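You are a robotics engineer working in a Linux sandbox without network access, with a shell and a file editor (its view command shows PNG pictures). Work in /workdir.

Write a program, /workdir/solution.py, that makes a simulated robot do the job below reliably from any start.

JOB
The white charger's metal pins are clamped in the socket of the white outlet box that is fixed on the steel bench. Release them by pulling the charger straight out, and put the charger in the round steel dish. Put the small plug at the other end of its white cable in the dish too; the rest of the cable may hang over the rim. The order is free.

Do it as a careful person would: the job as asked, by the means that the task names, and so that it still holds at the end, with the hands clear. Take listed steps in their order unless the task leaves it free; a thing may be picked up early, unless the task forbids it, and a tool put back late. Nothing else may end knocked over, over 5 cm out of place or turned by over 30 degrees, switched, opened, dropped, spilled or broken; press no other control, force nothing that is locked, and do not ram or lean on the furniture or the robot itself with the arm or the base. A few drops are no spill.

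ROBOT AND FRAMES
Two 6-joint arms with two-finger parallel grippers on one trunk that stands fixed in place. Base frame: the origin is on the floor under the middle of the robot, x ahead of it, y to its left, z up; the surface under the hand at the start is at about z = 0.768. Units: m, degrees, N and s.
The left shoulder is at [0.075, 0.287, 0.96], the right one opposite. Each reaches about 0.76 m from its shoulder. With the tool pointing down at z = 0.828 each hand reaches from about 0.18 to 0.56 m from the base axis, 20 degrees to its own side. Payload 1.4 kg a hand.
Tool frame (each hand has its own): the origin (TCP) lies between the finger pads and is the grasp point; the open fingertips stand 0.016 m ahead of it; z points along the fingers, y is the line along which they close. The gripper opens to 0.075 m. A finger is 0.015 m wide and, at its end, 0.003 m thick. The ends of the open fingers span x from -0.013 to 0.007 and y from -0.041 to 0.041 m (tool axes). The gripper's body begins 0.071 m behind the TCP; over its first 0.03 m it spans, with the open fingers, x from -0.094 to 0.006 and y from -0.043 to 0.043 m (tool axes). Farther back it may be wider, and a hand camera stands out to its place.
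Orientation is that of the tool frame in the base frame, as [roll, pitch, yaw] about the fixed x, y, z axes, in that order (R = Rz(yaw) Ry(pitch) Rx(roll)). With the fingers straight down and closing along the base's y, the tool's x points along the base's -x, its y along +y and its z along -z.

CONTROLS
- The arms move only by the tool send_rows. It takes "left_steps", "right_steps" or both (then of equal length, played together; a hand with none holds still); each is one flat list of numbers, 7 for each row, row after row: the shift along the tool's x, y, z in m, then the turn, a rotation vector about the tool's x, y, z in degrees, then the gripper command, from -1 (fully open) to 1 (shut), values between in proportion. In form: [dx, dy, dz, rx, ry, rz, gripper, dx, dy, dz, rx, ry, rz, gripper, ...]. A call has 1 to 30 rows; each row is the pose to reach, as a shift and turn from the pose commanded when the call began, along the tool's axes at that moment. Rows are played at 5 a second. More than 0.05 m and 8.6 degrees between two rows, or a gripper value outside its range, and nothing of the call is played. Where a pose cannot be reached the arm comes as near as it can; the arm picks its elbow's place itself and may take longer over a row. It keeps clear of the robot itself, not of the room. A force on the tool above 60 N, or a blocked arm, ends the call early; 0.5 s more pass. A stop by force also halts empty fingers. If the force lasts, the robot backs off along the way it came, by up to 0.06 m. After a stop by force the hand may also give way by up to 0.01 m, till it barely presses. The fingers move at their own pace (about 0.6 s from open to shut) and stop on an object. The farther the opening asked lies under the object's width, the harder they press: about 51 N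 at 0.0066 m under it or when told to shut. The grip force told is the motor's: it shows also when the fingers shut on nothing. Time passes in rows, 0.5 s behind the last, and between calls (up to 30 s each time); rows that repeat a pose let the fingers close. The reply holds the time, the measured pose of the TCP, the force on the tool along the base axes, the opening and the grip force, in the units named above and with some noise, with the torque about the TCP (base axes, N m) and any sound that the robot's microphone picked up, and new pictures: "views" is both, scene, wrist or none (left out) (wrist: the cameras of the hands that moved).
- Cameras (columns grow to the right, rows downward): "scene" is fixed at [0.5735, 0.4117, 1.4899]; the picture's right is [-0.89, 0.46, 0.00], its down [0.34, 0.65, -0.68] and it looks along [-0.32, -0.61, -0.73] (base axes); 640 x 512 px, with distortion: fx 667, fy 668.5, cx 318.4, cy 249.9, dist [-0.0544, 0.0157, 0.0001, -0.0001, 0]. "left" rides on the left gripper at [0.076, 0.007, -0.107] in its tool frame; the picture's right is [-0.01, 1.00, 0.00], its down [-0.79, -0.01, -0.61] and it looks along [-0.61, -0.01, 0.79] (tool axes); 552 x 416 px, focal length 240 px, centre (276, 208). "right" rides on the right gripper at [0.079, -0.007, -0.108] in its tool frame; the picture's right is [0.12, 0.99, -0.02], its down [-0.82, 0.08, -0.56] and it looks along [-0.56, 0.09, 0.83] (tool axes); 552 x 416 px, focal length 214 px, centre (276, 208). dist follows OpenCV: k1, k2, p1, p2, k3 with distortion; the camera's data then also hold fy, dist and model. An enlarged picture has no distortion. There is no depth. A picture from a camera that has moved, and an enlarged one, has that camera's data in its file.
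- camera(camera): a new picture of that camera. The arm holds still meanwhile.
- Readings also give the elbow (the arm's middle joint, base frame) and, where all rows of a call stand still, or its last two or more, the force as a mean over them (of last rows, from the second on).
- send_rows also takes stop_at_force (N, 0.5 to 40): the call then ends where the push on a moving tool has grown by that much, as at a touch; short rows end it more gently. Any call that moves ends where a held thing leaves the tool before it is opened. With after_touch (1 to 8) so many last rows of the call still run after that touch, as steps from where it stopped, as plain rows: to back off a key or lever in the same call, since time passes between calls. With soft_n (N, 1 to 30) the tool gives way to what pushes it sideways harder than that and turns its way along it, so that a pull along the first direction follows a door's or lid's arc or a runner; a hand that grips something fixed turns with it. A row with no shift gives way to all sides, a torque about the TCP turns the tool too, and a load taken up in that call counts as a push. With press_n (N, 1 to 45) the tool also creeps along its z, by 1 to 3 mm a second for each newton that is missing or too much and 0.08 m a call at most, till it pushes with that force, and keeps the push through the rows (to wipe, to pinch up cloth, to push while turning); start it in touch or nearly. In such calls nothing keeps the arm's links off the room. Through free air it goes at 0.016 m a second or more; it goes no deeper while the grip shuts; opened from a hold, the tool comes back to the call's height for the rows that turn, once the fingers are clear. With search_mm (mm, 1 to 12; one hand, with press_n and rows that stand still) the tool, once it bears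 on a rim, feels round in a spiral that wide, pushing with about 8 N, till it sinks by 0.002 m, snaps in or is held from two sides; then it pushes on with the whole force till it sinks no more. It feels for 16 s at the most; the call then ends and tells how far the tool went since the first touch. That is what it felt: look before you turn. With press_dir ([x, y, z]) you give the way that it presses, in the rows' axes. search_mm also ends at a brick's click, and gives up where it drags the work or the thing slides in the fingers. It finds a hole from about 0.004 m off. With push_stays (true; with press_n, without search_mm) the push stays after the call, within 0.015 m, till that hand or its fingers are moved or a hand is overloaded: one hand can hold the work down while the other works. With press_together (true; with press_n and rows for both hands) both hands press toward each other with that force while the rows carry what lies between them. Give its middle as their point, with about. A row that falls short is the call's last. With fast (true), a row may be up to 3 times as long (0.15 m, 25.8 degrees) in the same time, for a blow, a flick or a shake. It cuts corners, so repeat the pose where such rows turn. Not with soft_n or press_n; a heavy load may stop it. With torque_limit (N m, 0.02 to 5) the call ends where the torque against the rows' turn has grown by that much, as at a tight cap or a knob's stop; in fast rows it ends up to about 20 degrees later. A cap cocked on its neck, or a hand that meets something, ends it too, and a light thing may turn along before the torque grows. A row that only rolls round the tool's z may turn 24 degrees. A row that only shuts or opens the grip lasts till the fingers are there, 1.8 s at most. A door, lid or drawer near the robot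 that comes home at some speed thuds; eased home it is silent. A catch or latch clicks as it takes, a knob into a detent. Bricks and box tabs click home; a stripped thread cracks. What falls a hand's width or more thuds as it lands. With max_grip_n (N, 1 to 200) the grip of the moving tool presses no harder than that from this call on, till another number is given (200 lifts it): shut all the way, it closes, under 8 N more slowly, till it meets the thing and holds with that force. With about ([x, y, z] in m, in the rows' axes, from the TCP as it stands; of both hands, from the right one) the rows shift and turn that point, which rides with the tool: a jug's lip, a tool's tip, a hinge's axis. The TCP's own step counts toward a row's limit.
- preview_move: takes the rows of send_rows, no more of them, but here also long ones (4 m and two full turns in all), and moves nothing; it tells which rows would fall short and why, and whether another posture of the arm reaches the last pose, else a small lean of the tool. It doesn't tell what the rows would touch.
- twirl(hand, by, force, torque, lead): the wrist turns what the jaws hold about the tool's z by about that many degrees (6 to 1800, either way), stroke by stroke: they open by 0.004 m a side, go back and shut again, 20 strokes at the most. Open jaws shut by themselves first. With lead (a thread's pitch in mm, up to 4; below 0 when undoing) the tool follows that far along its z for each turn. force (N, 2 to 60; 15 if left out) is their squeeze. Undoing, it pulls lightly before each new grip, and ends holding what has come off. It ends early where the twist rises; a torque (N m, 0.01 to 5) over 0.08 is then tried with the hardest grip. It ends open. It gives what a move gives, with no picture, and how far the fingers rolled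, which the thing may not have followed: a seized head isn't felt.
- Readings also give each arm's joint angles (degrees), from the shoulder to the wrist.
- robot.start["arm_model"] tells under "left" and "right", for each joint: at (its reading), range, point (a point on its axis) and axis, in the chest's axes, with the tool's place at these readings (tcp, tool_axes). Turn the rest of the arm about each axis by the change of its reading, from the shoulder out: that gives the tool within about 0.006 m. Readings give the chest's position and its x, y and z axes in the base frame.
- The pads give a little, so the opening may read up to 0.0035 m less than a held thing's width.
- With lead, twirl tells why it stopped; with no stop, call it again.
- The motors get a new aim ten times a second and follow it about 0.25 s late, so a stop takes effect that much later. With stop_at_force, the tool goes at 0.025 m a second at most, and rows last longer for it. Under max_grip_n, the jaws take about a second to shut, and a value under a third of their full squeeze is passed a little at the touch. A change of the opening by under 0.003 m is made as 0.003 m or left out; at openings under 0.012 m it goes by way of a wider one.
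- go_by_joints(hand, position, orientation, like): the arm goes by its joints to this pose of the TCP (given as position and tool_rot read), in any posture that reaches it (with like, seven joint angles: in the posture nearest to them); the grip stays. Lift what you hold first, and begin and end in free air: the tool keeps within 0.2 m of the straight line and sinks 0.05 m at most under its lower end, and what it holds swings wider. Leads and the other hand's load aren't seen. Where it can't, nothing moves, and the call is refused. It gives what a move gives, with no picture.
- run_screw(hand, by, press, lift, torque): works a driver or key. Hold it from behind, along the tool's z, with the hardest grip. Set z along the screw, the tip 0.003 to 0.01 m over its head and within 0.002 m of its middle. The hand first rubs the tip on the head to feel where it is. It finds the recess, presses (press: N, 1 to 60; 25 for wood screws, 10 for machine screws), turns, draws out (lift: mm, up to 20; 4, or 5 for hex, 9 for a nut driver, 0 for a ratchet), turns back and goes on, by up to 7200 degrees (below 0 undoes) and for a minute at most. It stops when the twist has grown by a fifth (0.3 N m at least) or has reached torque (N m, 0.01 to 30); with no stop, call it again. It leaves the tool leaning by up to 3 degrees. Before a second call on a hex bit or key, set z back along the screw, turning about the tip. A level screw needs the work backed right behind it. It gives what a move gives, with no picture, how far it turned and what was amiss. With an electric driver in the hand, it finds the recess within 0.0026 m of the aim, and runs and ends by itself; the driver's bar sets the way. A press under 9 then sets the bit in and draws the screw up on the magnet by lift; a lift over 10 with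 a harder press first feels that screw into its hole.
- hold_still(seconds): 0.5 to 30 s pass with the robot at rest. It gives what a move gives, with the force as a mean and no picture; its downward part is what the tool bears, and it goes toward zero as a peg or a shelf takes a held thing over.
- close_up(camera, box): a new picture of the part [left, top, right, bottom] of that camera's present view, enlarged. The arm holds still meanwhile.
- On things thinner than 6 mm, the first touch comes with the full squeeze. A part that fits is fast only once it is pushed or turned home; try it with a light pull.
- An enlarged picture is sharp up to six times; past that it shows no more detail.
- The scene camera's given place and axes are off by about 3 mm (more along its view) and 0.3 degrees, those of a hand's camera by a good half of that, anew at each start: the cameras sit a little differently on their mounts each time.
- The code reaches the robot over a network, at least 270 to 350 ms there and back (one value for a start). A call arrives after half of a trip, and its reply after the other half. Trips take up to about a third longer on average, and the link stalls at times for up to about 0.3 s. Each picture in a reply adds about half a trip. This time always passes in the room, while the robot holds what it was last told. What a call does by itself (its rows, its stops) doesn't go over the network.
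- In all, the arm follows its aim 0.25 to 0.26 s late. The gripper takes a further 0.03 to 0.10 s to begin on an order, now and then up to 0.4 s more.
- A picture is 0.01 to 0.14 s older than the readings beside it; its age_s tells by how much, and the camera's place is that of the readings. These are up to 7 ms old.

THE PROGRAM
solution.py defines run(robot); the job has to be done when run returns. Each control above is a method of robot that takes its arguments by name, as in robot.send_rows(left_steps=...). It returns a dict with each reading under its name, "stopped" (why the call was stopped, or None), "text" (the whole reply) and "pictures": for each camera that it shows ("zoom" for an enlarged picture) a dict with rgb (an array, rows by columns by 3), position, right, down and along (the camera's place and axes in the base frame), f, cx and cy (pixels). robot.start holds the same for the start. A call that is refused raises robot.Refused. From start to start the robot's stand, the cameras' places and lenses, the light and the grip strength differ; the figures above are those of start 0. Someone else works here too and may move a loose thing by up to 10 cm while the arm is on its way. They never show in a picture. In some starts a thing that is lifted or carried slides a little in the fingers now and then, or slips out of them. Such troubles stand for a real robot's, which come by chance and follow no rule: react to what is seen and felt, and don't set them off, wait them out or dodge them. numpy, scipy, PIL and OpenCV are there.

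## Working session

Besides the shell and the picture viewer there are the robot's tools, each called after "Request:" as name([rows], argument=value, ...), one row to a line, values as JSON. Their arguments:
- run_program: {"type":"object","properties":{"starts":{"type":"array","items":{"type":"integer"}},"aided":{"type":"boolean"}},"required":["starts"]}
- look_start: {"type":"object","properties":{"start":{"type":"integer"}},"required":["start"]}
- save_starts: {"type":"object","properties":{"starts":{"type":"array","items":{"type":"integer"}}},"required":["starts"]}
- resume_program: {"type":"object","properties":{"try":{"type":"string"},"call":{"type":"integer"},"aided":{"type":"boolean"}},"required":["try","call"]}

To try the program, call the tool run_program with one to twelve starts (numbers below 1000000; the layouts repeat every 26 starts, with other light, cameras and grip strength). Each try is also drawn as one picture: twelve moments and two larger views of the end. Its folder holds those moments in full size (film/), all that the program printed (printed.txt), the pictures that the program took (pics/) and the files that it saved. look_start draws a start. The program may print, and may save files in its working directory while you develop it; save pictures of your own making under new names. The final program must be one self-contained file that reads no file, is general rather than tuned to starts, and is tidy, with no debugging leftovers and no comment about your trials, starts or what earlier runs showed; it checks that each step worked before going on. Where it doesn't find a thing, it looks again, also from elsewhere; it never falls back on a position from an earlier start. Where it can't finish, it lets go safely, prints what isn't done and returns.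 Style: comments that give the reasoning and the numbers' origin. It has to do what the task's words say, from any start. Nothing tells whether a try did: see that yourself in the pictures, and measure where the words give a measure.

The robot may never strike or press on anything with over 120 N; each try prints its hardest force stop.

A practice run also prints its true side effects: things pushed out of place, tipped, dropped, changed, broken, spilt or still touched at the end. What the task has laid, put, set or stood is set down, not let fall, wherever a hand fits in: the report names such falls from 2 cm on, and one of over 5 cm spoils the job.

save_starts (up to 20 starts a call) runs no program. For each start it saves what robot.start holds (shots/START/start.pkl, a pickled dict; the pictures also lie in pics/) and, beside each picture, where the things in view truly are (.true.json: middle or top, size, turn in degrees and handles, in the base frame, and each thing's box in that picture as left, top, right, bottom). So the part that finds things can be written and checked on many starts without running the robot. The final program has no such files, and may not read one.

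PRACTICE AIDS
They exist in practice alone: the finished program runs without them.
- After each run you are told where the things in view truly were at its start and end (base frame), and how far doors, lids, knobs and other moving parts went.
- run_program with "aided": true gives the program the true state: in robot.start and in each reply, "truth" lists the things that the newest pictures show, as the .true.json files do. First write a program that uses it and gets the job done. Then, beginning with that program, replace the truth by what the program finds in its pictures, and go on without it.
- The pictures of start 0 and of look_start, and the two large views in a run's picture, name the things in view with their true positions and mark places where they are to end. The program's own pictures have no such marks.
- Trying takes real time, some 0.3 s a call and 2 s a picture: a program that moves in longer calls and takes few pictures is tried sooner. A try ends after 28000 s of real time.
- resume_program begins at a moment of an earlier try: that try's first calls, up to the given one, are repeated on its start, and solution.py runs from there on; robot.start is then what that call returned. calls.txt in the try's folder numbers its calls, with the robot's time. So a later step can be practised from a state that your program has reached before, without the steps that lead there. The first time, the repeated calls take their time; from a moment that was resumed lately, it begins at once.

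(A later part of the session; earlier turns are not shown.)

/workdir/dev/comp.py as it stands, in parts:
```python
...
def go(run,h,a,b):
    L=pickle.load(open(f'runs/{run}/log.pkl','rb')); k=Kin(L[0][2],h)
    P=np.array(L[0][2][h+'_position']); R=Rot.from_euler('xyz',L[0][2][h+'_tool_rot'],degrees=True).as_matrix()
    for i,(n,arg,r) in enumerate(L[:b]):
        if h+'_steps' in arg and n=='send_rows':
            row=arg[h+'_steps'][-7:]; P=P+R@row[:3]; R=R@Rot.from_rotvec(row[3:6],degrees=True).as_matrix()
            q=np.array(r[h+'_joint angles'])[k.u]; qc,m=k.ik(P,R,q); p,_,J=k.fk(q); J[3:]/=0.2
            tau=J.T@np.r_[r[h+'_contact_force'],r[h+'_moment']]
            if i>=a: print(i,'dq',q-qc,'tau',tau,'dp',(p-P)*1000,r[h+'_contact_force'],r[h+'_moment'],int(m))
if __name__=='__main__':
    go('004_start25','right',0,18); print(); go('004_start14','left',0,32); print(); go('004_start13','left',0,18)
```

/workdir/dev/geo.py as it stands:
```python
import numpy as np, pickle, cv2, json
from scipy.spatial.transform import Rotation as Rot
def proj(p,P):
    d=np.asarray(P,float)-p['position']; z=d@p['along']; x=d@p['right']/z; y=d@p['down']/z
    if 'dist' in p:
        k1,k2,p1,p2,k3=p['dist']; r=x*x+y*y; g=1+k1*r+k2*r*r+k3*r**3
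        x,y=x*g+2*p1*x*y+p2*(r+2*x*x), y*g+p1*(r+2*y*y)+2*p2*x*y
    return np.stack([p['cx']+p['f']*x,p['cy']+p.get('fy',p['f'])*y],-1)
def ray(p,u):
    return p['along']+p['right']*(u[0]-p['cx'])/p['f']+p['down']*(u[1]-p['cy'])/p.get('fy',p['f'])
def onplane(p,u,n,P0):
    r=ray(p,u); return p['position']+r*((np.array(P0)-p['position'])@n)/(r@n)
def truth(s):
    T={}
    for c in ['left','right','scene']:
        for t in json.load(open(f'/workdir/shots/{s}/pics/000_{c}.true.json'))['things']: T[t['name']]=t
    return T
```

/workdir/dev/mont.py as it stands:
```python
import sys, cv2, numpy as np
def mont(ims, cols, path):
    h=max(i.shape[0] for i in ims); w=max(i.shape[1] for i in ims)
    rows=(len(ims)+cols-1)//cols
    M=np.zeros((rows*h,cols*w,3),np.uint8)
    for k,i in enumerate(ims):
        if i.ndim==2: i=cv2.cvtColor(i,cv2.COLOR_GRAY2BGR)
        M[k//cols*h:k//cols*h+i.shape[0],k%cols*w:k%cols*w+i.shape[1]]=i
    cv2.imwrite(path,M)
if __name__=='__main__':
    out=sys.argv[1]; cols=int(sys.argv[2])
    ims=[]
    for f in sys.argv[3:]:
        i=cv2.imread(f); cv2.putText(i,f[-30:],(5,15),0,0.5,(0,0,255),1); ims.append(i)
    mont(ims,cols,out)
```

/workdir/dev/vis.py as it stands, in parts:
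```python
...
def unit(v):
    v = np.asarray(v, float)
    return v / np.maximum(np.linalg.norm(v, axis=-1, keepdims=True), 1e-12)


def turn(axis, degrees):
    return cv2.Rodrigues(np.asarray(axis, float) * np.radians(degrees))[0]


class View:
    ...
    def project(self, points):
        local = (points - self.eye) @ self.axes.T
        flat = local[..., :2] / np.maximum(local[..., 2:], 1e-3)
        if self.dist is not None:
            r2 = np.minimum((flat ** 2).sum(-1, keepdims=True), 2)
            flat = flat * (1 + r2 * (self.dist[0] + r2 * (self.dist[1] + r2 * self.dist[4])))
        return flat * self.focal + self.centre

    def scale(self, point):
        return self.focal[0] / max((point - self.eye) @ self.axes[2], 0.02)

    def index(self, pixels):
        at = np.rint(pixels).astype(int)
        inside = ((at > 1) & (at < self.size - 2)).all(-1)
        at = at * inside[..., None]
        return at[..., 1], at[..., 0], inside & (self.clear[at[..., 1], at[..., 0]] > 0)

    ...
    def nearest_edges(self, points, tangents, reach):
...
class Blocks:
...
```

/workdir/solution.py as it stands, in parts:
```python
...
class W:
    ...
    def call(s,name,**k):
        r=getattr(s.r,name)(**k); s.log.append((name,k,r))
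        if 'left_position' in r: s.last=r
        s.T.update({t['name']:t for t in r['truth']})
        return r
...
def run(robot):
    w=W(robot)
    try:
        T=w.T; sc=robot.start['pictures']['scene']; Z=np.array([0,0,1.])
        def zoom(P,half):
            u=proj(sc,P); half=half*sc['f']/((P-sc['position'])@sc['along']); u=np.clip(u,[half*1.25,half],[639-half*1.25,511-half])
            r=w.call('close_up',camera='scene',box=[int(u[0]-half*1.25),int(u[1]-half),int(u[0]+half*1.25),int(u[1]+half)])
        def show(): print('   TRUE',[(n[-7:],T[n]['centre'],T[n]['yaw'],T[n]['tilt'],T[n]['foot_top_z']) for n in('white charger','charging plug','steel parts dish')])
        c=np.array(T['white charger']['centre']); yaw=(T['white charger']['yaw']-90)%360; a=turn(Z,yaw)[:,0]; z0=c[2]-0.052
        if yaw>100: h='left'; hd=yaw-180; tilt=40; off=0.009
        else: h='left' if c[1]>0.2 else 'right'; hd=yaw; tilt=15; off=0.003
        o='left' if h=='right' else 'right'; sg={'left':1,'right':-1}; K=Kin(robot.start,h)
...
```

```bash
cd /workdir && cat >> dev/vis.py <<'E'


class Thing:
    def __init__(self, shape, place, axes, size=1.0, score=0.0):
        self.shape, self.place, self.axes, self.size, self.score = shape, np.array(place, float), axes, size, score

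    def to_base(self, points):
        return self.place + (np.asarray(points) * self.size) @ self.axes.T

    def to_own(self, points):
        return (points - self.place) @ self.axes / self.size

    def edges(self, view):
        points, tangents, weights = self.shape.edges(self.to_own(view.eye))
        return self.to_base(points), tangents @ self.axes.T, weights

    def changed(self, change, pivot):
        rotation = cv2.Rodrigues(change[3:6])[0]
        place = pivot + change[:3] + rotation @ (self.place - pivot) * (1 + change[6])
        return Thing(self.shape, place, rotation @ self.axes, self.size * (1 + change[6]))

    def match(self, view, slack=1.4):
        points, tangents, weights = self.edges(view)
        response, shown = view.response(points, tangents, slack)
        return float(response @ weights / max(shown @ weights, 0.6 * weights.sum()))


def snap(view, thing, pivot, spread, change, reach):
    for reach in np.geomspace(max(reach, 2), 1.5, 10):
        points, tangents, weights = thing.changed(change, pivot).edges(view)
        pixels, normal, miss, good = view.nearest_edges(points, tangents, reach)
        pull = np.stack([((view.project(points + 1e-4 * axis) - pixels) * normal).sum(1) for axis in (X, Y, Z)], 1) / 1e-4
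        arm = points - pivot - change[:3]
        slopes = np.c_[pull, np.cross(arm, pull), (arm * pull).sum(1)]
        weighted = slopes.T * weights * good / reach ** 2
        change = change + np.linalg.solve(weighted @ slopes + np.diag(spread ** -2), weighted @ miss - change / spread ** 2)
    return change


def fit(view, thing, spread, pivot=None, slack=0.002, tries=8000, keep=8):
    pivot = thing.place if pivot is None else pivot
    spread = np.maximum(np.r_[spread[:3], np.radians(spread[3:6]), spread[6]], 1e-5)
    changes = np.random.default_rng(0).normal(size=(tries, 7)) * spread
    changes[0] = 0
    points, tangents, weights = thing.edges(view)
    reach = slack * view.scale(points.mean(0))
    every = slice(None, None, max(len(points) // 100, 1))
    rotations = Rotation.from_rotvec(changes[:, 3:6]).as_matrix().transpose(0, 2, 1)
    moved = pivot + changes[:, None, :3] + (points[every] - pivot) @ rotations * (1 + changes[:, 6, None, None])
    scores = view.response(moved, tangents[every] @ rotations, reach)[0] @ weights[every]
    best = None
    for change in changes[np.argsort(-scores)[:keep]]:
        change = snap(view, thing, pivot, spread, change, reach)
        found = thing.changed(change, pivot)
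        found.score = found.match(view) - 0.004 * ((change / spread) ** 2).sum()
        if best is None or found.score > best.score:
            best = found
    return best
E
cat > dev/calib.py <<'E'
import sys; sys.path.insert(0,'dev')
from vis import *; import pickle
from mont import mont
np.set_printoptions(precision=4,suppress=True,linewidth=200)
def draw(pic,v,t,col=(0,0,255),im=None):
    im=pic['rgb'][...,::-1].copy() if im is None else im
    p,_,w=t.edges(v)
    for u,ww in zip(v.project(p),w): cv2.circle(im,tuple(int(round(x)) for x in u),1,col if ww>0.5 else (255,0,0),-1)
    return im
def outlet(d):
    return Blocks([(d[0],d[1],d[2],-0.000,d[3],d[4],1,0.3),(d[1]-0.000,0,d[5],d[6],d[7],d[8],1,0.3),(0,d[9],0.019,0.039,0.065,d[10],1,0.3),(d[11],d[12],d[13],0,0.002,0.0005,0.6,0)],0.004)
d=np.array([-0.060,-0.009,0.045,0.097,0.003,0.042,0.010,0.094,0.002,0.045,0.003,-0.055,-0.016,0.06])
V=[]
for run in ['003_start25','004_start25','004_start14','004_start13']:
    L=pickle.load(open(f'runs/{run}/log.pkl','rb')); T={t['name']:t for t in L[0][2]['truth']}; c=T['white charger']; R=turn(Z,c['yaw']-90); P=np.array(c['centre'])-R@[0.0195,0,0.052]
    ks=[(2,'zoom'),(13,'right'),(10,'right')] if run[:3]=='003' else [(3,'zoom'),(6,None)]
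    for k,n in ks:
        pic=L[k][2]['pictures']; n=n or list(pic)[0]; pic=pic[n]; v=View(pic); t=Thing(outlet(d),P,R)
        if n=='zoom': sp=np.array([.005,.005,.005,.3,.3,.6,0]); piv=P
        else:
            sp=np.array([.006,.006,.006,3,3,3,0]); piv=np.array([r for _,_,r in L[:k+1] if 'left_position' in r][-1][n+'_position'])
        f=fit(v,t,sp,piv); V.append([pic,v,t,sp,piv,f])
from scipy.optimize import minimize
for it in range(4):
  for j in range(len(d)):
    sc=[]
    for dd in (-0.001,-0.0005,0,0.0005,0.001):
        e=d.copy(); e[j]+=dd; sh=outlet(e); s=0
        for pic,v,t,sp,piv,f in V:
            g=Thing(sh,f.place,f.axes); ch=snap(v,g,piv,np.r_[sp[:3],np.radians(sp[3:6]),1e-5],np.zeros(7),2); s+=g.changed(ch,piv).match(v)
        sc.append((s,dd))
    d[j]+=max(sc)[1]
  for x in V:
    x[2].shape=outlet(d); x[5]=fit(x[1],x[2],x[3],x[4])
  print(d,max(sc)[0]/len(V))
for pic,v,t,sp,piv,f in V: print(round(f.score,2),(f.to_base(t.to_own(piv))-piv)*1000,Rotation.from_matrix(f.axes@t.axes.T).as_rotvec(degrees=True))
mont([draw(x[0],x[1],x[5]) for x in V],3,'dev/m.png')
E
time python3 dev/calib.py
```

```text
[-0.0595 -0.0085  0.0455  0.0975  0.0025  0.0415  0.011   0.0945  0.002   0.046   0.004  -0.0555 -0.0155  0.0595] 0.5147445615119799
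[-0.0595 -0.0085  0.0455  0.0975  0.0025  0.0415  0.011   0.094   0.0015  0.0465  0.0045 -0.0545 -0.0155  0.0595] 0.5195262577084976
[-0.0595 -0.0085  0.046   0.0975  0.0025  0.0415  0.0105  0.094   0.0015  0.047   0.0045 -0.055  -0.0155  0.0595] 0.5213716196398485
[-0.0595 -0.0085  0.046   0.0975  0.0025  0.0415  0.0105  0.094   0.0015  0.047   0.0045 -0.0545 -0.0155  0.0595] 0.5208631630060346
0.6 [-4.3996 -2.5189 -4.7586] [-0.2074  0.2065  0.3481]
0.59 [-0.6409 -8.8628  9.0515] [-0.8496  0.9422  4.3354]
0.51 [ 0.8042 -9.9644  3.262 ] [-1.1955  1.8524  4.2821]
0.57 [-3.9476 -2.7848 -4.3857] [-0.2763  0.3214  0.2781]
0.43 [ 0.6952 -9.6467  3.0317] [-1.5473  0.4238  4.1078]
0.53 [-8.043  -4.6613 -5.1269] [0.3101 0.0802 0.1268]
0.41 [-1.9421 -8.1171  5.753 ] [-3.4583  0.9178 -2.0093]
0.52 [-2.2409  0.803  -4.9494] [-0.0531  0.0234 -0.6457]
0.27 [15.1564 -3.4697 19.5533] [ 0.174  -5.711  -6.4776]
real	0m46.509s
user	0m49.294s
sys	0m1.189s
```

View /workdir/dev/m.png

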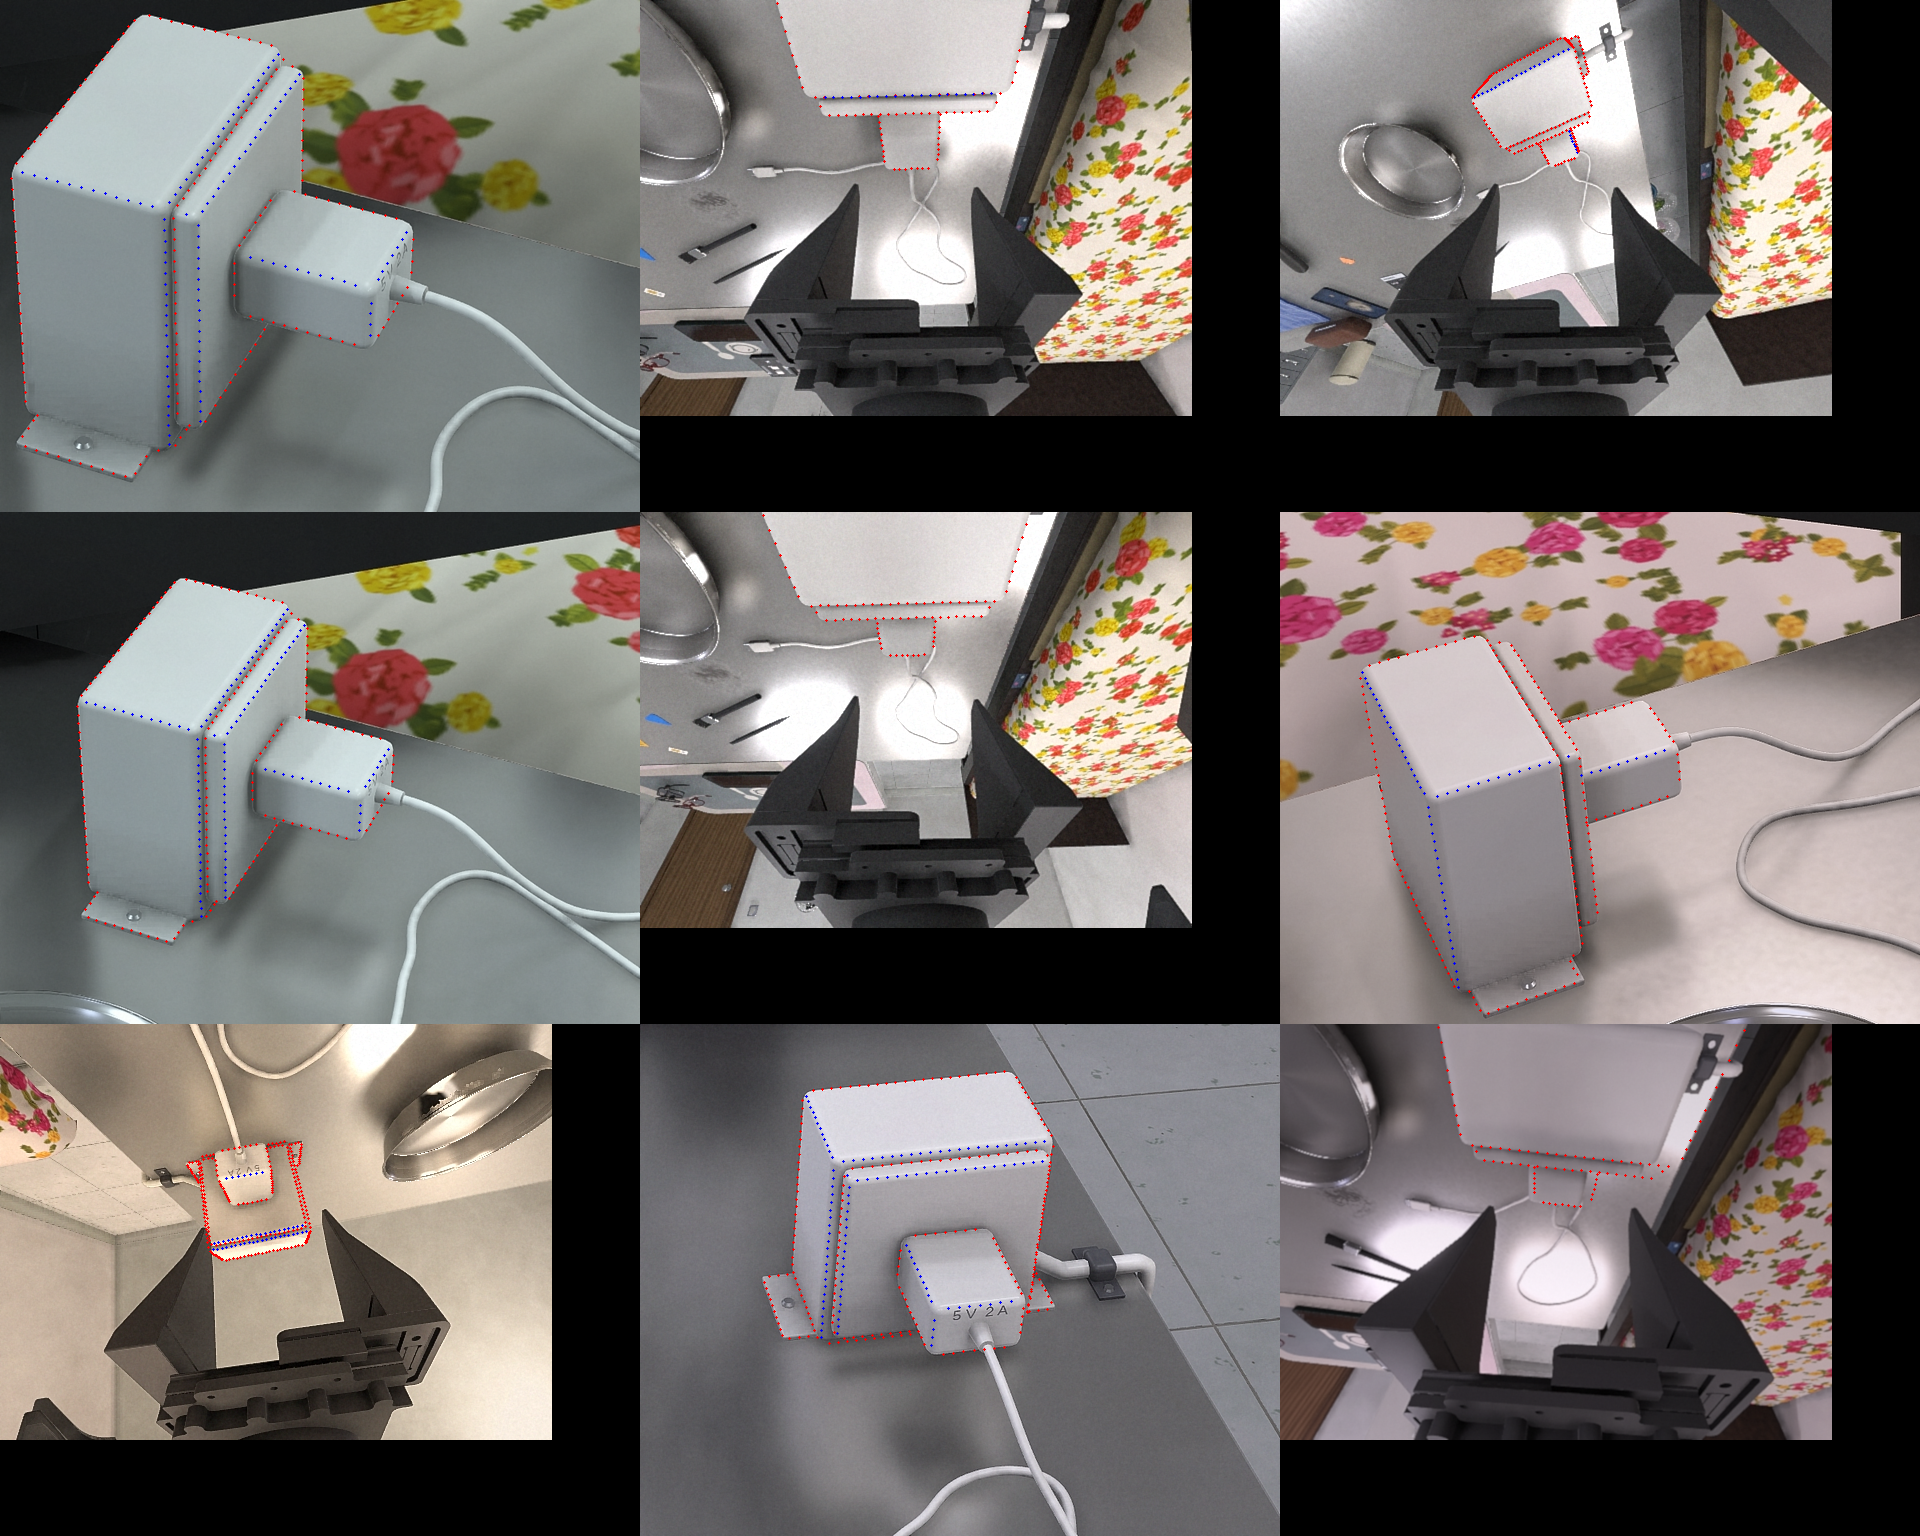

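```bash
cd /workdir && cat >> dev/vis.py <<'E'


class Bowl:
    RADIUS, FLOOR_RADIUS, FLOOR = 0.074, 0.062, 0.012

    def __init__(self, height):
        self.height = height

    def edges(self, eye):
        angle = np.linspace(0, 2 * np.pi, 72, endpoint=False)
        ring = np.c_[np.cos(angle), np.sin(angle), 0 * angle]
        floor = ring * self.FLOOR_RADIUS + self.FLOOR * Z
        sight = eye - floor
        over_rim = floor + sight * (self.height - self.FLOOR) / sight[:, 2:]
        seen = np.hypot(over_rim[:, 0], over_rim[:, 1]) < self.RADIUS - 0.005
        tangents = np.cross(Z, ring)
        return (np.r_[ring * self.RADIUS + (self.height - 0.001) * Z, floor[seen]], np.r_[tangents, tangents[seen]],
                np.r_[np.ones(len(ring)), np.full(seen.sum(), 0.8)])


def sweep(view, variants, low, high, step, keep):
    xs, ys = np.arange(low[0], high[0], step), np.arange(low[1], high[1], step)
    middle = np.r_[(np.asarray(low[:2]) + high[:2]) / 2, 0]
    outlines = [Thing(v.shape, middle + v.place[2] * Z, v.axes, v.size).edges(view) for v in variants]
    pad = int(max(np.abs(points - middle)[:, :2].max() for points, _, _ in outlines) / step) + 2
    grid = np.dstack(np.meshgrid(xs[0] + step * np.arange(-pad, len(xs) + pad), ys[0] + step * np.arange(-pad, len(ys) + pad), [0.0], indexing='ij')).reshape(len(xs) + 2 * pad, -1, 3)
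    slack = 0.7 * step * view.scale(middle + variants[0].place[2] * Z)
    layers = {}
    best, which = np.full((len(xs), len(ys)), -1.0, np.float32), np.zeros((len(xs), len(ys)), int)
    for number, (points, tangents, weights) in enumerate(outlines):
        total = np.zeros_like(best)
        cells = np.rint((points - middle) / step).astype(int)
        ways = np.where(np.abs(tangents[:, 2]) > 0.7, -1, np.rint(np.degrees(np.arctan2(tangents[:, 1], tangents[:, 0])) / 15) % 12)
        for (i, j, level), way, weight in zip(cells, ways, weights / weights.sum()):
            if (level, way) not in layers:
                layers[level, way] = view.response(grid + level * step * Z, Z if way < 0 else turn(Z, 15 * way)[:, 0], slack)[0]
            total += np.float32(weight) * layers[level, way][pad + i:pad + i + len(xs), pad + j:pad + j + len(ys)]
        which[total > best] = number
        best = np.maximum(best, total)
    peaks = np.argwhere(best == cv2.dilate(best, np.ones((5, 5))))
    peaks = peaks[np.argsort(-best[tuple(peaks.T)])[:keep]]
    return [Thing(v.shape, [xs[i], ys[j], v.place[2]], v.axes, v.size, best[i, j]) for i, j in peaks for v in [variants[which[i, j]]]]

OUTLET=Blocks([(-0.0595,-0.0085,0.0455,0,0.0975,0.0025,1,0.3),(-0.0085,0,0.0415,0.0105,0.094,0.0015,1,0.3),(0,0.0465,0.019,0.039,0.065,0.0045,1,0.3),(-0.0545,-0.0155,0.0595,0,0.002,0.0005,0.6,0)],0.005)
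E
cat > dev/t1.py <<'E'
import sys,time; sys.path.insert(0,'dev')
from vis import *; import pickle
from geo import truth
np.set_printoptions(precision=1,suppress=True,linewidth=200)
def tiles(view,var,keep):
    c=[]
    for x in (0.2,0.5):
        for y in (-0.6,-0.3,0,0.3): c+=sweep(view,var,[x,y],[x+0.3,y+0.3],0.003,keep)
    return sorted(c,key=lambda t:-t.score)[:keep]
for s in range(int(sys.argv[1]),40,2):
    if s==21: continue
    d=pickle.load(open(f'shots/{s}/start.pkl','rb')); T=truth(s); v=View(d['pictures']['scene']); t0=time.time()
    c=T['white charger']; R=turn(Z,c['yaw']-90); P=np.array(c['centre'])-R@[0.0205,0,0.052]
    cs=tiles(v,[Thing(OUTLET,0.768*Z,turn(Z,a)) for a in range(0,360,6)],10)
    fs=sorted([fit(v,c,np.array([.005,.005,.005,.2,.2,4,0]),tries=500,keep=3) for c in cs],key=lambda t:-t.score)
    ok=lambda f: np.linalg.norm(f.place-P)<0.03 and f.axes[:,0]@R[:,0]>0.98
    f=fs[0]; o=f'{s} box rank {[ok(c) for c in cs].index(True) if any(ok(c) for c in cs) else -1} {f.score:.2f} other {max([0]+[g.score for g in fs if not ok(g)]):.2f} {(f.place-P)*1000} {Rotation.from_matrix(f.axes@R.T).as_rotvec(degrees=True)[2]:.1f}'
    D=T['steel parts dish']; Q=np.r_[D['centre'][:2],D['foot_top_z'][0]]
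    cs=tiles(v,[Thing(Bowl(0.042/k),f.place[2]*Z,np.eye(3),k) for k in np.arange(0.88,1.13,0.03)],6)
    fs=sorted([fit(v,Thing(Bowl(h/c.size),c.place,c.axes,c.size),np.array([.003,.003,.0005,.1,.1,0,0.02]),tries=300,keep=2) for c in cs for h in (0.039,0.042,0.045)],key=lambda t:-t.score); g=fs[0]
    print(o,f'| dish {g.score:.2f} other {max([0]+[x.score for x in fs if np.linalg.norm(x.place-g.place)>0.012]):.2f}',(g.place-Q-f.place+P)*1000,f'R {g.size*74-D["size"][0]*500:.1f} H {(g.shape.height*g.size-D["size"][2])*1000:.1f} t {time.time()-t0:.1f}',flush=True)
E
export OMP_NUM_THREADS=1 OPENBLAS_NUM_THREADS=1; (python3 dev/t1.py 0 > /tmp/a & python3 dev/t1.py 1 > /tmp/b; wait; sort -n /tmp/a /tmp/b)
python3 - <<'E'
import sys; sys.path.insert(0,'dev')
from geo import *
np.set_printoptions(precision=4,suppress=True)
d=pickle.load(open('shots/14/start.pkl','rb')); p=d['pictures']['left']; c=np.array(d['left_position']); R=Rot.from_euler('xyz',d['left_tool_rot'],degrees=True).as_matrix()
for u in [(206,204),(200,206),(170,255),(104,326),(157,368),(215,340),(324,186),(330,187),(370,225),(437,268),(448,315),(345,295),(160,390),(395,355)]:
    print(u,R.T@(onplane(p,u,R[:,0],c+R[:,0]*0.005)-c))
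E
```

```text
0 box rank 0 0.45 other 0.27 [ 8.2 -0.1 -1.6] 0.6 | dish 0.59 other 0.27 [-0.4 -3.   0.1] R -0.1 H -0.9 t 7.4
1 box rank 0 0.58 other 0.41 [4.3 0.7 1.8] -0.4 | dish 0.49 other 0.28 [-5.9 -0.8 -0. ] R -0.8 H -3.3 t 7.1
2 box rank 0 0.56 other 0.39 [ 0.2 -1.8  3.5] -0.5 | dish 0.45 other 0.28 [-0.7  0.7  0. ] R -0.3 H -0.4 t 7.5
3 box rank 0 0.58 other 0.38 [ 2.8 -0.6  2. ] 0.2 | dish 0.41 other 0.24 [-2.  -0.7  0.1] R -1.6 H 1.5 t 6.5
4 box rank 0 0.46 other 0.32 [ 1.5 -3.9 -1.1] -0.1 | dish 0.61 other 0.22 [-0.4 -2.1  0. ] R -0.1 H 0.5 t 7.5
5 box rank 0 0.55 other 0.40 [5.1 3.5 5.7] -0.3 | dish 0.39 other 0.24 [ 0.1  1.6 -0. ] R -1.9 H -1.7 t 7.1
6 box rank 0 0.42 other 0.38 [-12.7   3.7  -6.2] -0.3 | dish 0.36 other 0.22 [-5.7 -5.3  0.1] R 0.2 H -5.7 t 7.1
7 box rank 0 0.42 other 0.28 [ 2.8  0.2 -6.1] -0.2 | dish 0.62 other 0.39 [-0.7 -1.7 -0. ] R -0.2 H 1.7 t 7.8
8 box rank 0 0.38 other 0.26 [-1.7  2.9  0.1] 0.6 | dish 0.61 other 0.23 [-1.6 -1.3 -0. ] R -0.5 H -1.2 t 7.4
9 box rank 0 0.53 other 0.36 [4.9 2.2 3.2] -0.5 | dish 0.44 other 0.22 [-2.4 -1.1  0. ] R -0.9 H -1.3 t 7.1
10 box rank 0 0.50 other 0.39 [ 2.1 -1.5 -3.5] -0.7 | dish 0.42 other 0.29 [-5.4 -0.3 -0. ] R -2.6 H -7.1 t 7.2
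11 box rank 7 0.20 other 0.20 [ 340.6 -108.2   -2.2] -15.3 | dish 0.40 other 0.38 [-339.3  104.6   -0. ] R -1.3 H 2.8 t 7.5
12 box rank 0 0.56 other 0.42 [ 3.5  3.7 -0.1] -0.7 | dish 0.41 other 0.22 [-0.5 -0.6 -0. ] R -2.2 H -3.9 t 7.6
13 box rank 0 0.52 other 0.42 [-3.   1.  -5.8] -0.5 | dish 0.41 other 0.28 [-4.2 -1.6 -0. ] R -2.7 H -4.7 t 7.1
14 box rank 0 0.40 other 0.32 [-10.8  -5.9  -7.5] 0.4 | dish 0.63 other 0.25 [2.3 1.5 0. ] R 0.4 H -0.3 t 7.8
15 box rank 0 0.47 other 0.27 [-1.9 -0.7  5.5] 1.2 | dish 0.25 other 0.19 [ -9.8 -11.2  -0. ] R -0.7 H 5.2 t 7.3
16 box rank 0 0.46 other 0.29 [ 1.   6.  -3.3] 0.8 | dish 0.25 other 0.21 [-1.8 -5.2 -0. ] R 3.8 H -2.2 t 7.3
17 box rank 0 0.53 other 0.42 [-3.6  3.6 -2.3] -0.9 | dish 0.35 other 0.25 [-4.1 -0.5  0. ] R -0.3 H -3.4 t 7.3
18 box rank 0 0.43 other 0.27 [-2.6 -5.1 -7. ] -0.1 | dish 0.66 other 0.40 [ 0.8  0.8 -0. ] R 0.2 H 1.6 t 6.8
19 box rank 1 0.48 other 0.43 [13.9  4.   1.4] 0.6 | dish 0.48 other 0.27 [-7.3 -4.  -0. ] R -0.8 H -3.2 t 7.8
20 box rank 0 0.44 other 0.35 [0.9 7.4 2.3] -0.6 | dish 0.45 other 0.22 [-3.4 -5.   0. ] R -1.4 H -2.0 t 7.4
22 box rank 0 0.45 other 0.34 [ 1.9  1.2 -1. ] 0.0 | dish 0.59 other 0.32 [0.1 0.2 0. ] R -1.7 H 0.4 t 7.4
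23 box rank 0 0.53 other 0.31 [-0.1 -5.1 -3.3] 0.4 | dish 0.45 other 0.32 [-1.3  0.9  0. ] R -0.9 H 1.5 t 7.3
24 box rank 0 0.48 other 0.33 [-4.9  9.9 -0.1] -0.1 | dish 0.53 other 0.28 [ 0.6 -3.   0. ] R 0.4 H 1.0 t 7.5
25 box rank 0 0.53 other 0.27 [-0.3 -3.2 -1.7] -0.1 | dish 0.47 other 0.32 [ 1.6 -1.4  0. ] R 0.5 H 0.3 t 7.6
26 box rank 0 0.57 other 0.44 [-5.4  2.5 -3.3] -0.0 | dish 0.41 other 0.20 [-2.1 -0.3  0.1] R -0.4 H -1.1 t 7.1
27 box rank 0 0.53 other 0.40 [11.1  3.   2.2] -0.4 | dish 0.42 other 0.23 [-5.7 -3.1  0. ] R -1.1 H -2.2 t 7.8
28 box rank 0 0.46 other 0.36 [5.2 8.1 1.9] 1.8 | dish 0.59 other 0.31 [-1.8  0.9  0.1] R -1.9 H 1.6 t 7.3
29 box rank 0 0.47 other 0.39 [-6.2 -4.3  0.8] 0.9 | dish 0.62 other 0.32 [-0.6 -4.8  0. ] R -0.5 H -2.2 t 7.7
30 box rank 0 0.59 other 0.39 [ 1.8 -1.5  1.2] -0.4 | dish 0.41 other 0.22 [-0.3 -0.4  0.2] R -1.1 H 1.2 t 6.8
31 box rank 0 0.51 other 0.31 [4.5 2.3 1.8] 0.6 | dish 0.39 other 0.24 [-2.5 -0.6 -0. ] R -0.9 H 0.6 t 7.2
32 box rank 0 0.45 other 0.32 [-2.1 -2.4 -8.3] 0.1 | dish 0.49 other 0.20 [-2.3 -4.6  0.1] R -0.2 H -4.7 t 7.0
33 box rank 0 0.59 other 0.40 [ 6.1 -2.3 -1. ] 0.2 | dish 0.38 other 0.36 [-3.2 -1.   0.1] R -0.9 H 0.2 t 6.7
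34 box rank 0 0.58 other 0.39 [ 5.   2.  -0.8] 0.5 | dish 0.48 other 0.28 [-3.2 -1.  -0. ] R -0.9 H -1.4 t 6.7
35 box rank 0 0.29 other 0.23 [ 0.2 -0.7  1. ] -0.6 | dish 0.57 other 0.42 [-0.1  0.4  0. ] R -0.7 H 1.8 t 7.0
36 box rank 0 0.47 other 0.41 [-14.1   9.2   0.2] -1.0 | dish 0.43 other 0.29 [-4.9 -0.1 -0. ] R -0.9 H -7.3 t 6.9
37 box rank 0 0.59 other 0.41 [-3.7  1.7 -1. ] -0.4 | dish 0.45 other 0.36 [-1.3 -0.8  0.1] R -0.8 H 0.1 t 6.7
38 box rank 0 0.47 other 0.35 [7.4 0.4 1.8] -0.3 | dish 0.48 other 0.18 [-2.6 -3.3  0.1] R -1.0 H -3.2 t 7.2
39 box rank 0 0.54 other 0.39 [-7.8  1.6 -1.9] -0.3 | dish 0.47 other 0.27 [0.5 0.6 0. ] R -1.1 H -3.9 t 7.3
(206, 204) [ 0.005  -0.0361  0.0117]
(200, 206) [ 0.005  -0.0397  0.0104]
(170, 255) [ 0.005  -0.0464 -0.0291]
(104, 326) [ 0.005  -0.061  -0.0614]
(157, 368) [ 0.005  -0.0355 -0.078 ]
(215, 340) [ 0.005  -0.0184 -0.0721]
(324, 186) [0.005  0.0373 0.0117]
(330, 187) [0.005  0.0404 0.0095]
(370, 225) [ 0.005   0.0492 -0.029 ]
(437, 268) [ 0.005   0.0626 -0.0573]
(448, 315) [ 0.005   0.0551 -0.0745]
(345, 295) [ 0.005   0.0268 -0.0628]
(160, 390) [ 0.005  -0.0326 -0.0839]
(395, 355) [ 0.005   0.0344 -0.0833]
```

```bash
cd /workdir && cat > dev/mot.py <<'E'


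def upright(heading, lean=0.0, roll=0.0):
    angles = np.stack(np.broadcast_arrays(heading, roll, np.negative(lean)), -1)
    return Rotation.from_euler('ZXY', angles, degrees=True).as_matrix() * [-1, 1, -1]


def wrap(degrees):
    return (degrees + 180) % 360 - 180


def bearing(v):
    return np.degrees(np.arctan2(v[..., 1], v[..., 0]))


class Arm:
    def __init__(self, start, name):
        model = start['arm_model'][name]
        real = np.any(model['axis'], axis=1)
        chest, origin = np.array(start['chest axes']), np.array(start['chest position'])
        points, axes = np.array(model['point'])[real] @ chest + origin, unit(np.array(model['axis'])[real] @ chest)
        tcp, tool = np.array(model['tcp']) @ chest + origin, (np.array(model['tool_axes']) @ chest).T
        self.base, shoulder, elbow, wrist = points[:4]
        cross = points[5] + axes[5] * ((points[4] - points[5]) @ axes[5])
        self.cross = (cross - tcp) @ tool
        self.shoulder = np.array([np.hypot(*(shoulder - self.base)[:2]), shoulder[2]])
        self.upper, self.fore, self.short = np.linalg.norm([elbow - shoulder, wrist - elbow, cross - wrist], axis=1)
        side = unit(np.cross(Z, cross - self.base))
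        sense = np.sign((axes * [Z, side, side, side, np.cross(cross - wrist, side), -tool[:, 2]]).sum(1))
        travel = np.array(model['range'])[real] - np.array(model['at'])[real, None]
        self.limits = np.sort(self.solve(tcp, tool)[0][:, None] + sense[:, None] * travel)

    def solve(self, place, axes):
        cross = place + axes @ self.cross
        flat = (cross - self.base) * [1, 1, 0]
        out = unit(flat)
        side = np.cross(Z, out)
        finger, wing = axes[..., 2], -axes[..., 0]
        sideways = (finger * side).sum(-1)
        link = unit(finger - sideways[..., None] * side)
        ahead = np.cross(link, side)
        spin = np.arctan2((np.cross(wing, ahead) * finger).sum(-1), (wing * ahead).sum(-1))
        pitch = np.pi - np.arctan2((link * out).sum(-1), -link[..., 2])
        r = np.linalg.norm(flat, axis=-1) - self.short * np.sin(pitch) - self.shoulder[0]
        z = cross[..., 2] - self.short * np.cos(pitch) - self.shoulder[1]
        span = np.hypot(r, z)
        bend = np.arccos(np.clip((span ** 2 - self.upper ** 2 - self.fore ** 2) / (2 * self.upper * self.fore), -1, 1))
        lift = np.arctan2(r, z) - np.arctan2(self.fore * np.sin(bend), self.upper + self.fore * np.cos(bend))
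        angles = [np.radians(bearing(flat)), lift, bend, pitch - lift - bend, np.arcsin(sideways), spin]
        return np.degrees(np.stack(angles, -1)), self.upper + self.fore - span

    def spare(self, place, axes):
        angles, reach = self.solve(place, axes)
        return np.minimum(reach, 0.003 * np.minimum(angles - self.limits[:, 0], self.limits[:, 1] - angles).min(-1))

    def jacobian(self, place, axes):
        nudges = np.r_[np.zeros((1, 6)), np.eye(6)] * 1e-5
        angles = self.solve(place + nudges[:, :3], Rotation.from_rotvec(nudges[:, 3:]).as_matrix() @ axes)[0]
        return np.linalg.pinv(np.radians(angles[1:] - angles[0]).T / 1e-5)


class Hand:
    def __init__(self, robot, name):
        self.robot, self.name, self.arm = robot, name, Arm(robot.start, name)
        self.offset, self.twist = np.zeros(3), np.eye(3)
        self.note(robot.start)
        self.aim = self.read_place, self.read_axes
        self.opening = self.width

    def note(self, reply):
        self.reply = reply
        self.read_place = np.array(reply[self.name + '_position'])
        self.read_axes = Rotation.from_euler('xyz', reply[self.name + '_tool_rot'], degrees=True).as_matrix()
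        self.width = reply[self.name + '_grip_width']
        self.force = np.array(reply[self.name + '_contact_force'])

    @property
    def place(self):
        return self.read_place + self.offset

    @property
    def axes(self):
        return self.read_axes @ self.twist

    def play(self, poses, **options):
        for first in range(0, len(poses), 30):
            part = poses[first:first + 30]
            origin, frame = self.aim
            rows = [[*((place - origin) @ frame), *Rotation.from_matrix(frame.T @ axes).as_rotvec(degrees=True),
                     np.clip(1 - 2 * self.opening / 0.075, -1, 1)] for place, axes in part]
            self.note(self.robot.send_rows(**{self.name + '_steps': np.ravel(rows).tolist()}, **options))
            self.aim = part[-1]
            if self.reply['stopped']:
                self.aim = self.read_place, self.read_axes
                return False
        return True

    def way(self, place, axes, pace):
        ends = []
        for p, a in (self.aim, (place, axes)):
            swing = bearing(p - self.arm.base)
            ends.append([swing, np.hypot(*(p - self.arm.base)[:2]), p[2], *Rotation.from_matrix(upright(swing).T @ a).as_rotvec(degrees=True)])
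        ends = np.array(ends)
        swing, out, up, *spin = ends[1] - ends[0]
        length = np.linalg.norm([np.radians(swing) * ends[:, 1].max(), out, up])
        count = int(max(length / pace, (abs(swing) + np.linalg.norm(spin)) / 8)) + 1
        return [(self.arm.base * [1, 1, 0] + turn(Z, s[0]) @ [s[1], 0, s[2]], upright(s[0]) @ Rotation.from_rotvec(s[3:], degrees=True).as_matrix())
                for s in np.linspace(*ends, count + 1)[1:]]

    def go(self, place, axes, pace=0.03, within=None):
        place, axes = place - self.offset, axes @ self.twist.T
        if not self.play(self.way(place, axes, pace) + [(place, axes)] * 3):
            return False
        for _ in range(5 if within else 0):
            miss, askew = place - self.read_place, axes @ self.read_axes.T
            if np.linalg.norm(miss) < within:
                break
            if not self.play([(self.aim[0] + miss, askew @ self.aim[1])] * 2):
                return False
        return True

    def grip(self, opening):
        self.opening = opening
        return self.play([self.aim] * 3)
E
cat > dev/hook.py <<'E'


import pickle as _pickle, traceback as _tb
np.set_printoptions(precision=4, suppress=True, linewidth=200)
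class _Logged:
    def __init__(s, robot):
        s._r = robot; s.start = robot.start; s.Refused = robot.Refused; s.log = [('start', {}, robot.start)]
        s.T = {t['name']: t for t in robot.start.get('truth', [])}
    def __getattr__(s, name):
        def call(**k):
            r = getattr(s._r, name)(**k); s.log.append((name, k, r)); s.T.update({t['name']: t for t in r.get('truth', [])})
            if r.get('stopped'): print('   STOP', len(s.log) - 1, r['stopped'])
            return r
        return call
_run = run
def run(robot):
    global _R
    _R = _Logged(robot)
    try:
        _run(_R)
    finally:
        _pickle.dump(_R.log, open('log.pkl', 'wb'))
E
cat > dev/exp.py <<'E'

def run(robot):
    T=robot.T; sc=View(robot.start['pictures']['scene'])
    def zoom(P,half):
        u=sc.project(P); half=half*sc.scale(P); u=np.clip(u,[half*1.25,half],[639-half*1.25,511-half])
        return robot.close_up(camera='scene',box=[int(u[0]-half*1.25),int(u[1]-half),int(u[0]+half*1.25),int(u[1]+half)])
    def show(): print('   TRUE',[(n[-7:],T[n]['centre'],T[n]['yaw'],T[n]['tilt']) for n in('white charger',)])
    c=np.array(T['white charger']['centre']); yaw=(T['white charger']['yaw']-90)%360; B=turn(Z,yaw); a=B[:,0]
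    box=Thing(OUTLET,c-B@[0.0205,0,0.052],B)
    if yaw>100: h='left'; hd=yaw-180; tilt=40; off=0.031
    else: h='left' if c[1]>0.2 else 'right'; hd=yaw; tilt=5 if c[0]<0.5 else 12; off=0.029
    o='left' if h=='right' else 'right'; sg={'left':1,'right':-1}; H=Hand(robot,h); O=Hand(robot,o)
    for x in (O,H): x.go(np.array([0.25,0.43*sg[x.name],1.0]),upright(30*sg[x.name]))
    robot.camera(camera='scene'); zoom(c,0.1); p=np.array(T['charging plug']['centre']); zoom(p,0.15); D=np.array(T['steel parts dish']['centre']); zoom(D,0.11)
    def look(tag):
        print('LOOK',len(robot.log),tag); return View(robot.camera(camera=h)['pictures'][h])
    mid=(c+D)/2; az=bearing(mid-H.arm.base); py=T['charging plug']['yaw']+90
    for P,hh,tl in [(mid+Z*.17,az,0),(mid+Z*.12,az+70,0),(mid+Z*.12,az-70,0),(p+Z*0.13,py,0),(p+Z*0.13,py+180,0),(D+Z*0.13,az,20),(c+Z*0.14,hd,tilt)]:
        if abs(wrap(hh-bearing(P-H.arm.base)))>105: continue
        R=upright(hh,tl); side=unit(np.cross(Z,P-H.arm.base))
        for i in range(25):
            if H.arm.spare(P,R)>0.02: break
            R=turn(side,-2)@R
        H.go(P,R); look(str(i))
    R=upright(hd,tilt); G=box.to_base([off,0,0.059])
    def locate(sp):
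        v=look('loc'); v.eye=H.place+H.axes@H.read_axes.T@(v.eye-H.read_place); v.axes=v.axes@(H.axes@H.read_axes.T).T
        f=fit(v,box,np.array([.007,.007,.007,3,3,3,0])*sp,H.place,tries=30000,keep=30)
        P,A=box.to_base(f.to_own(H.place)),box.axes@f.axes.T@H.axes
        H.offset,H.twist=P-H.read_place,H.read_axes.T@A
        print('loc',round(f.score,2),H.offset*1000,Rotation.from_matrix(H.twist).as_rotvec(degrees=True))
    locate(1)
    H.go(G+a*0.02+Z*0.07,R,within=0.004); locate(0.4)
    H.go(G+a*0.01+Z*0.035,R,within=0.002); locate(0.3)
    H.go(G+a*0.004,R,pace=0.01); H.go(G,R,within=0.0015); look('at')
    H.grip(0); zoom(c,0.1); show()
    def pr(tag): print(len(robot.log)-1,tag,B.T@(H.place-G)*1000,B.T@Rotation.from_matrix(H.axes@R.T).as_rotvec(degrees=True),'F',B.T@H.force,'M',B.T@H.reply[h+'_moment'],H.width)
    np.set_printoptions(precision=2)
    pr('shut'); K=np.array([80,80,80,10,10,10.])
    for k in range(16):
        dq=H.arm.jacobian(H.read_place,H.read_axes).T@np.r_[a*2,0,0,0]/K; poses=[H.aim]
        for i in range(3):
            dx=H.arm.jacobian(*poses[-1])@dq/3; poses.append((poses[-1][0]+dx[:3],Rotation.from_rotvec(dx[3:]).as_matrix()@poses[-1][1]))
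        ok=H.play(poses[1:]+poses[-1:]*2); pr(f'pull {2*k+2} {H.arm.spare(*H.aim):.3f}')
        if not ok or (H.place-G)@a>0.025: break
    zoom(c+a*0.03,0.1); look('out'); show()
E
cat dev/vis.py dev/mot.py dev/exp.py dev/hook.py > solution.py; python3 - <<'E'
import sys; sys.path.insert(0,'dev')
from solution import *
import pickle
for run,h in (('004_start25','right'),('004_start14','left')):
    L=pickle.load(open(f'runs/{run}/log.pkl','rb')); A=Arm(L[0][2],h); print(A.limits.T,A.cross,A.upper,A.fore,A.short)
    for i in (0,7,40):
        r=L[i][2]; print(A.solve(np.array(r[h+'_position']),Rotation.from_euler('xyz',r[h+'_tool_rot'],degrees=True).as_matrix()),r[h+'_joint angles'])
E
```

```text
[[-148.0296  -88.0001  -11.759   -74.2304  -87.9966 -118.0056]
 [ 172.9704  117.9999  161.241   101.7696   88.0034  117.9944]] [-0.0439 -0.     -0.1663] 0.26397151567432425 0.25227997497932725 0.07395819017429905
(array([ 42.8382,  14.4628,  70.2557,  95.2991,   0.4239, -42.639 ]), np.float64(0.09397110449568202)) [42.8, 14.5, 0.0, 84.0, 81.6, 89.6, 42.6]
(array([50.9148, 39.695 , 73.8764, 52.3297, -0.1741, -0.6932]), np.float64(0.10356001704844131)) [50.9, 39.7, 0.0, 87.7, 38.6, 90.2, 0.7]
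(array([ 33.233 ,  64.4413,  33.9303,  78.4941,  -9.5014, -71.0812]), np.float64(0.022454221841003263)) [33.3, 64.3, 0.0, 47.9, 64.6, 99.5, 71.1]
[[-172.9825  -87.9836  -11.7575  -74.248   -88.0022 -117.994 ]
 [ 148.0175  118.0164  161.2425  101.752    87.9978  118.006 ]] [-0.044   0.     -0.1662] 0.264054426816823 0.25218426920039266 0.07398003471690505
(array([-29.3929,  13.13  ,  69.566 ,  97.0586,  -0.4356,  29.3938]), np.float64(0.09218831672954492)) [29.4, 13.1, 0.0, 83.4, 83.3, 89.5, 29.3]
(array([-49.8375,  39.4461,  77.9414,  22.7145,  -0.5326,  -0.2781]), np.float64(0.11481039021769268)) [49.9, 39.4, 0.0, 91.8, 9.0, 89.6, -0.2]
(array([-31.5492,  45.9631,  67.3311,  62.6903,  -9.0615, -64.2585]), np.float64(0.08652932649673245)) [31.5, 45.9, 0.0, 81.2, 48.9, 80.9, -64.3]
```

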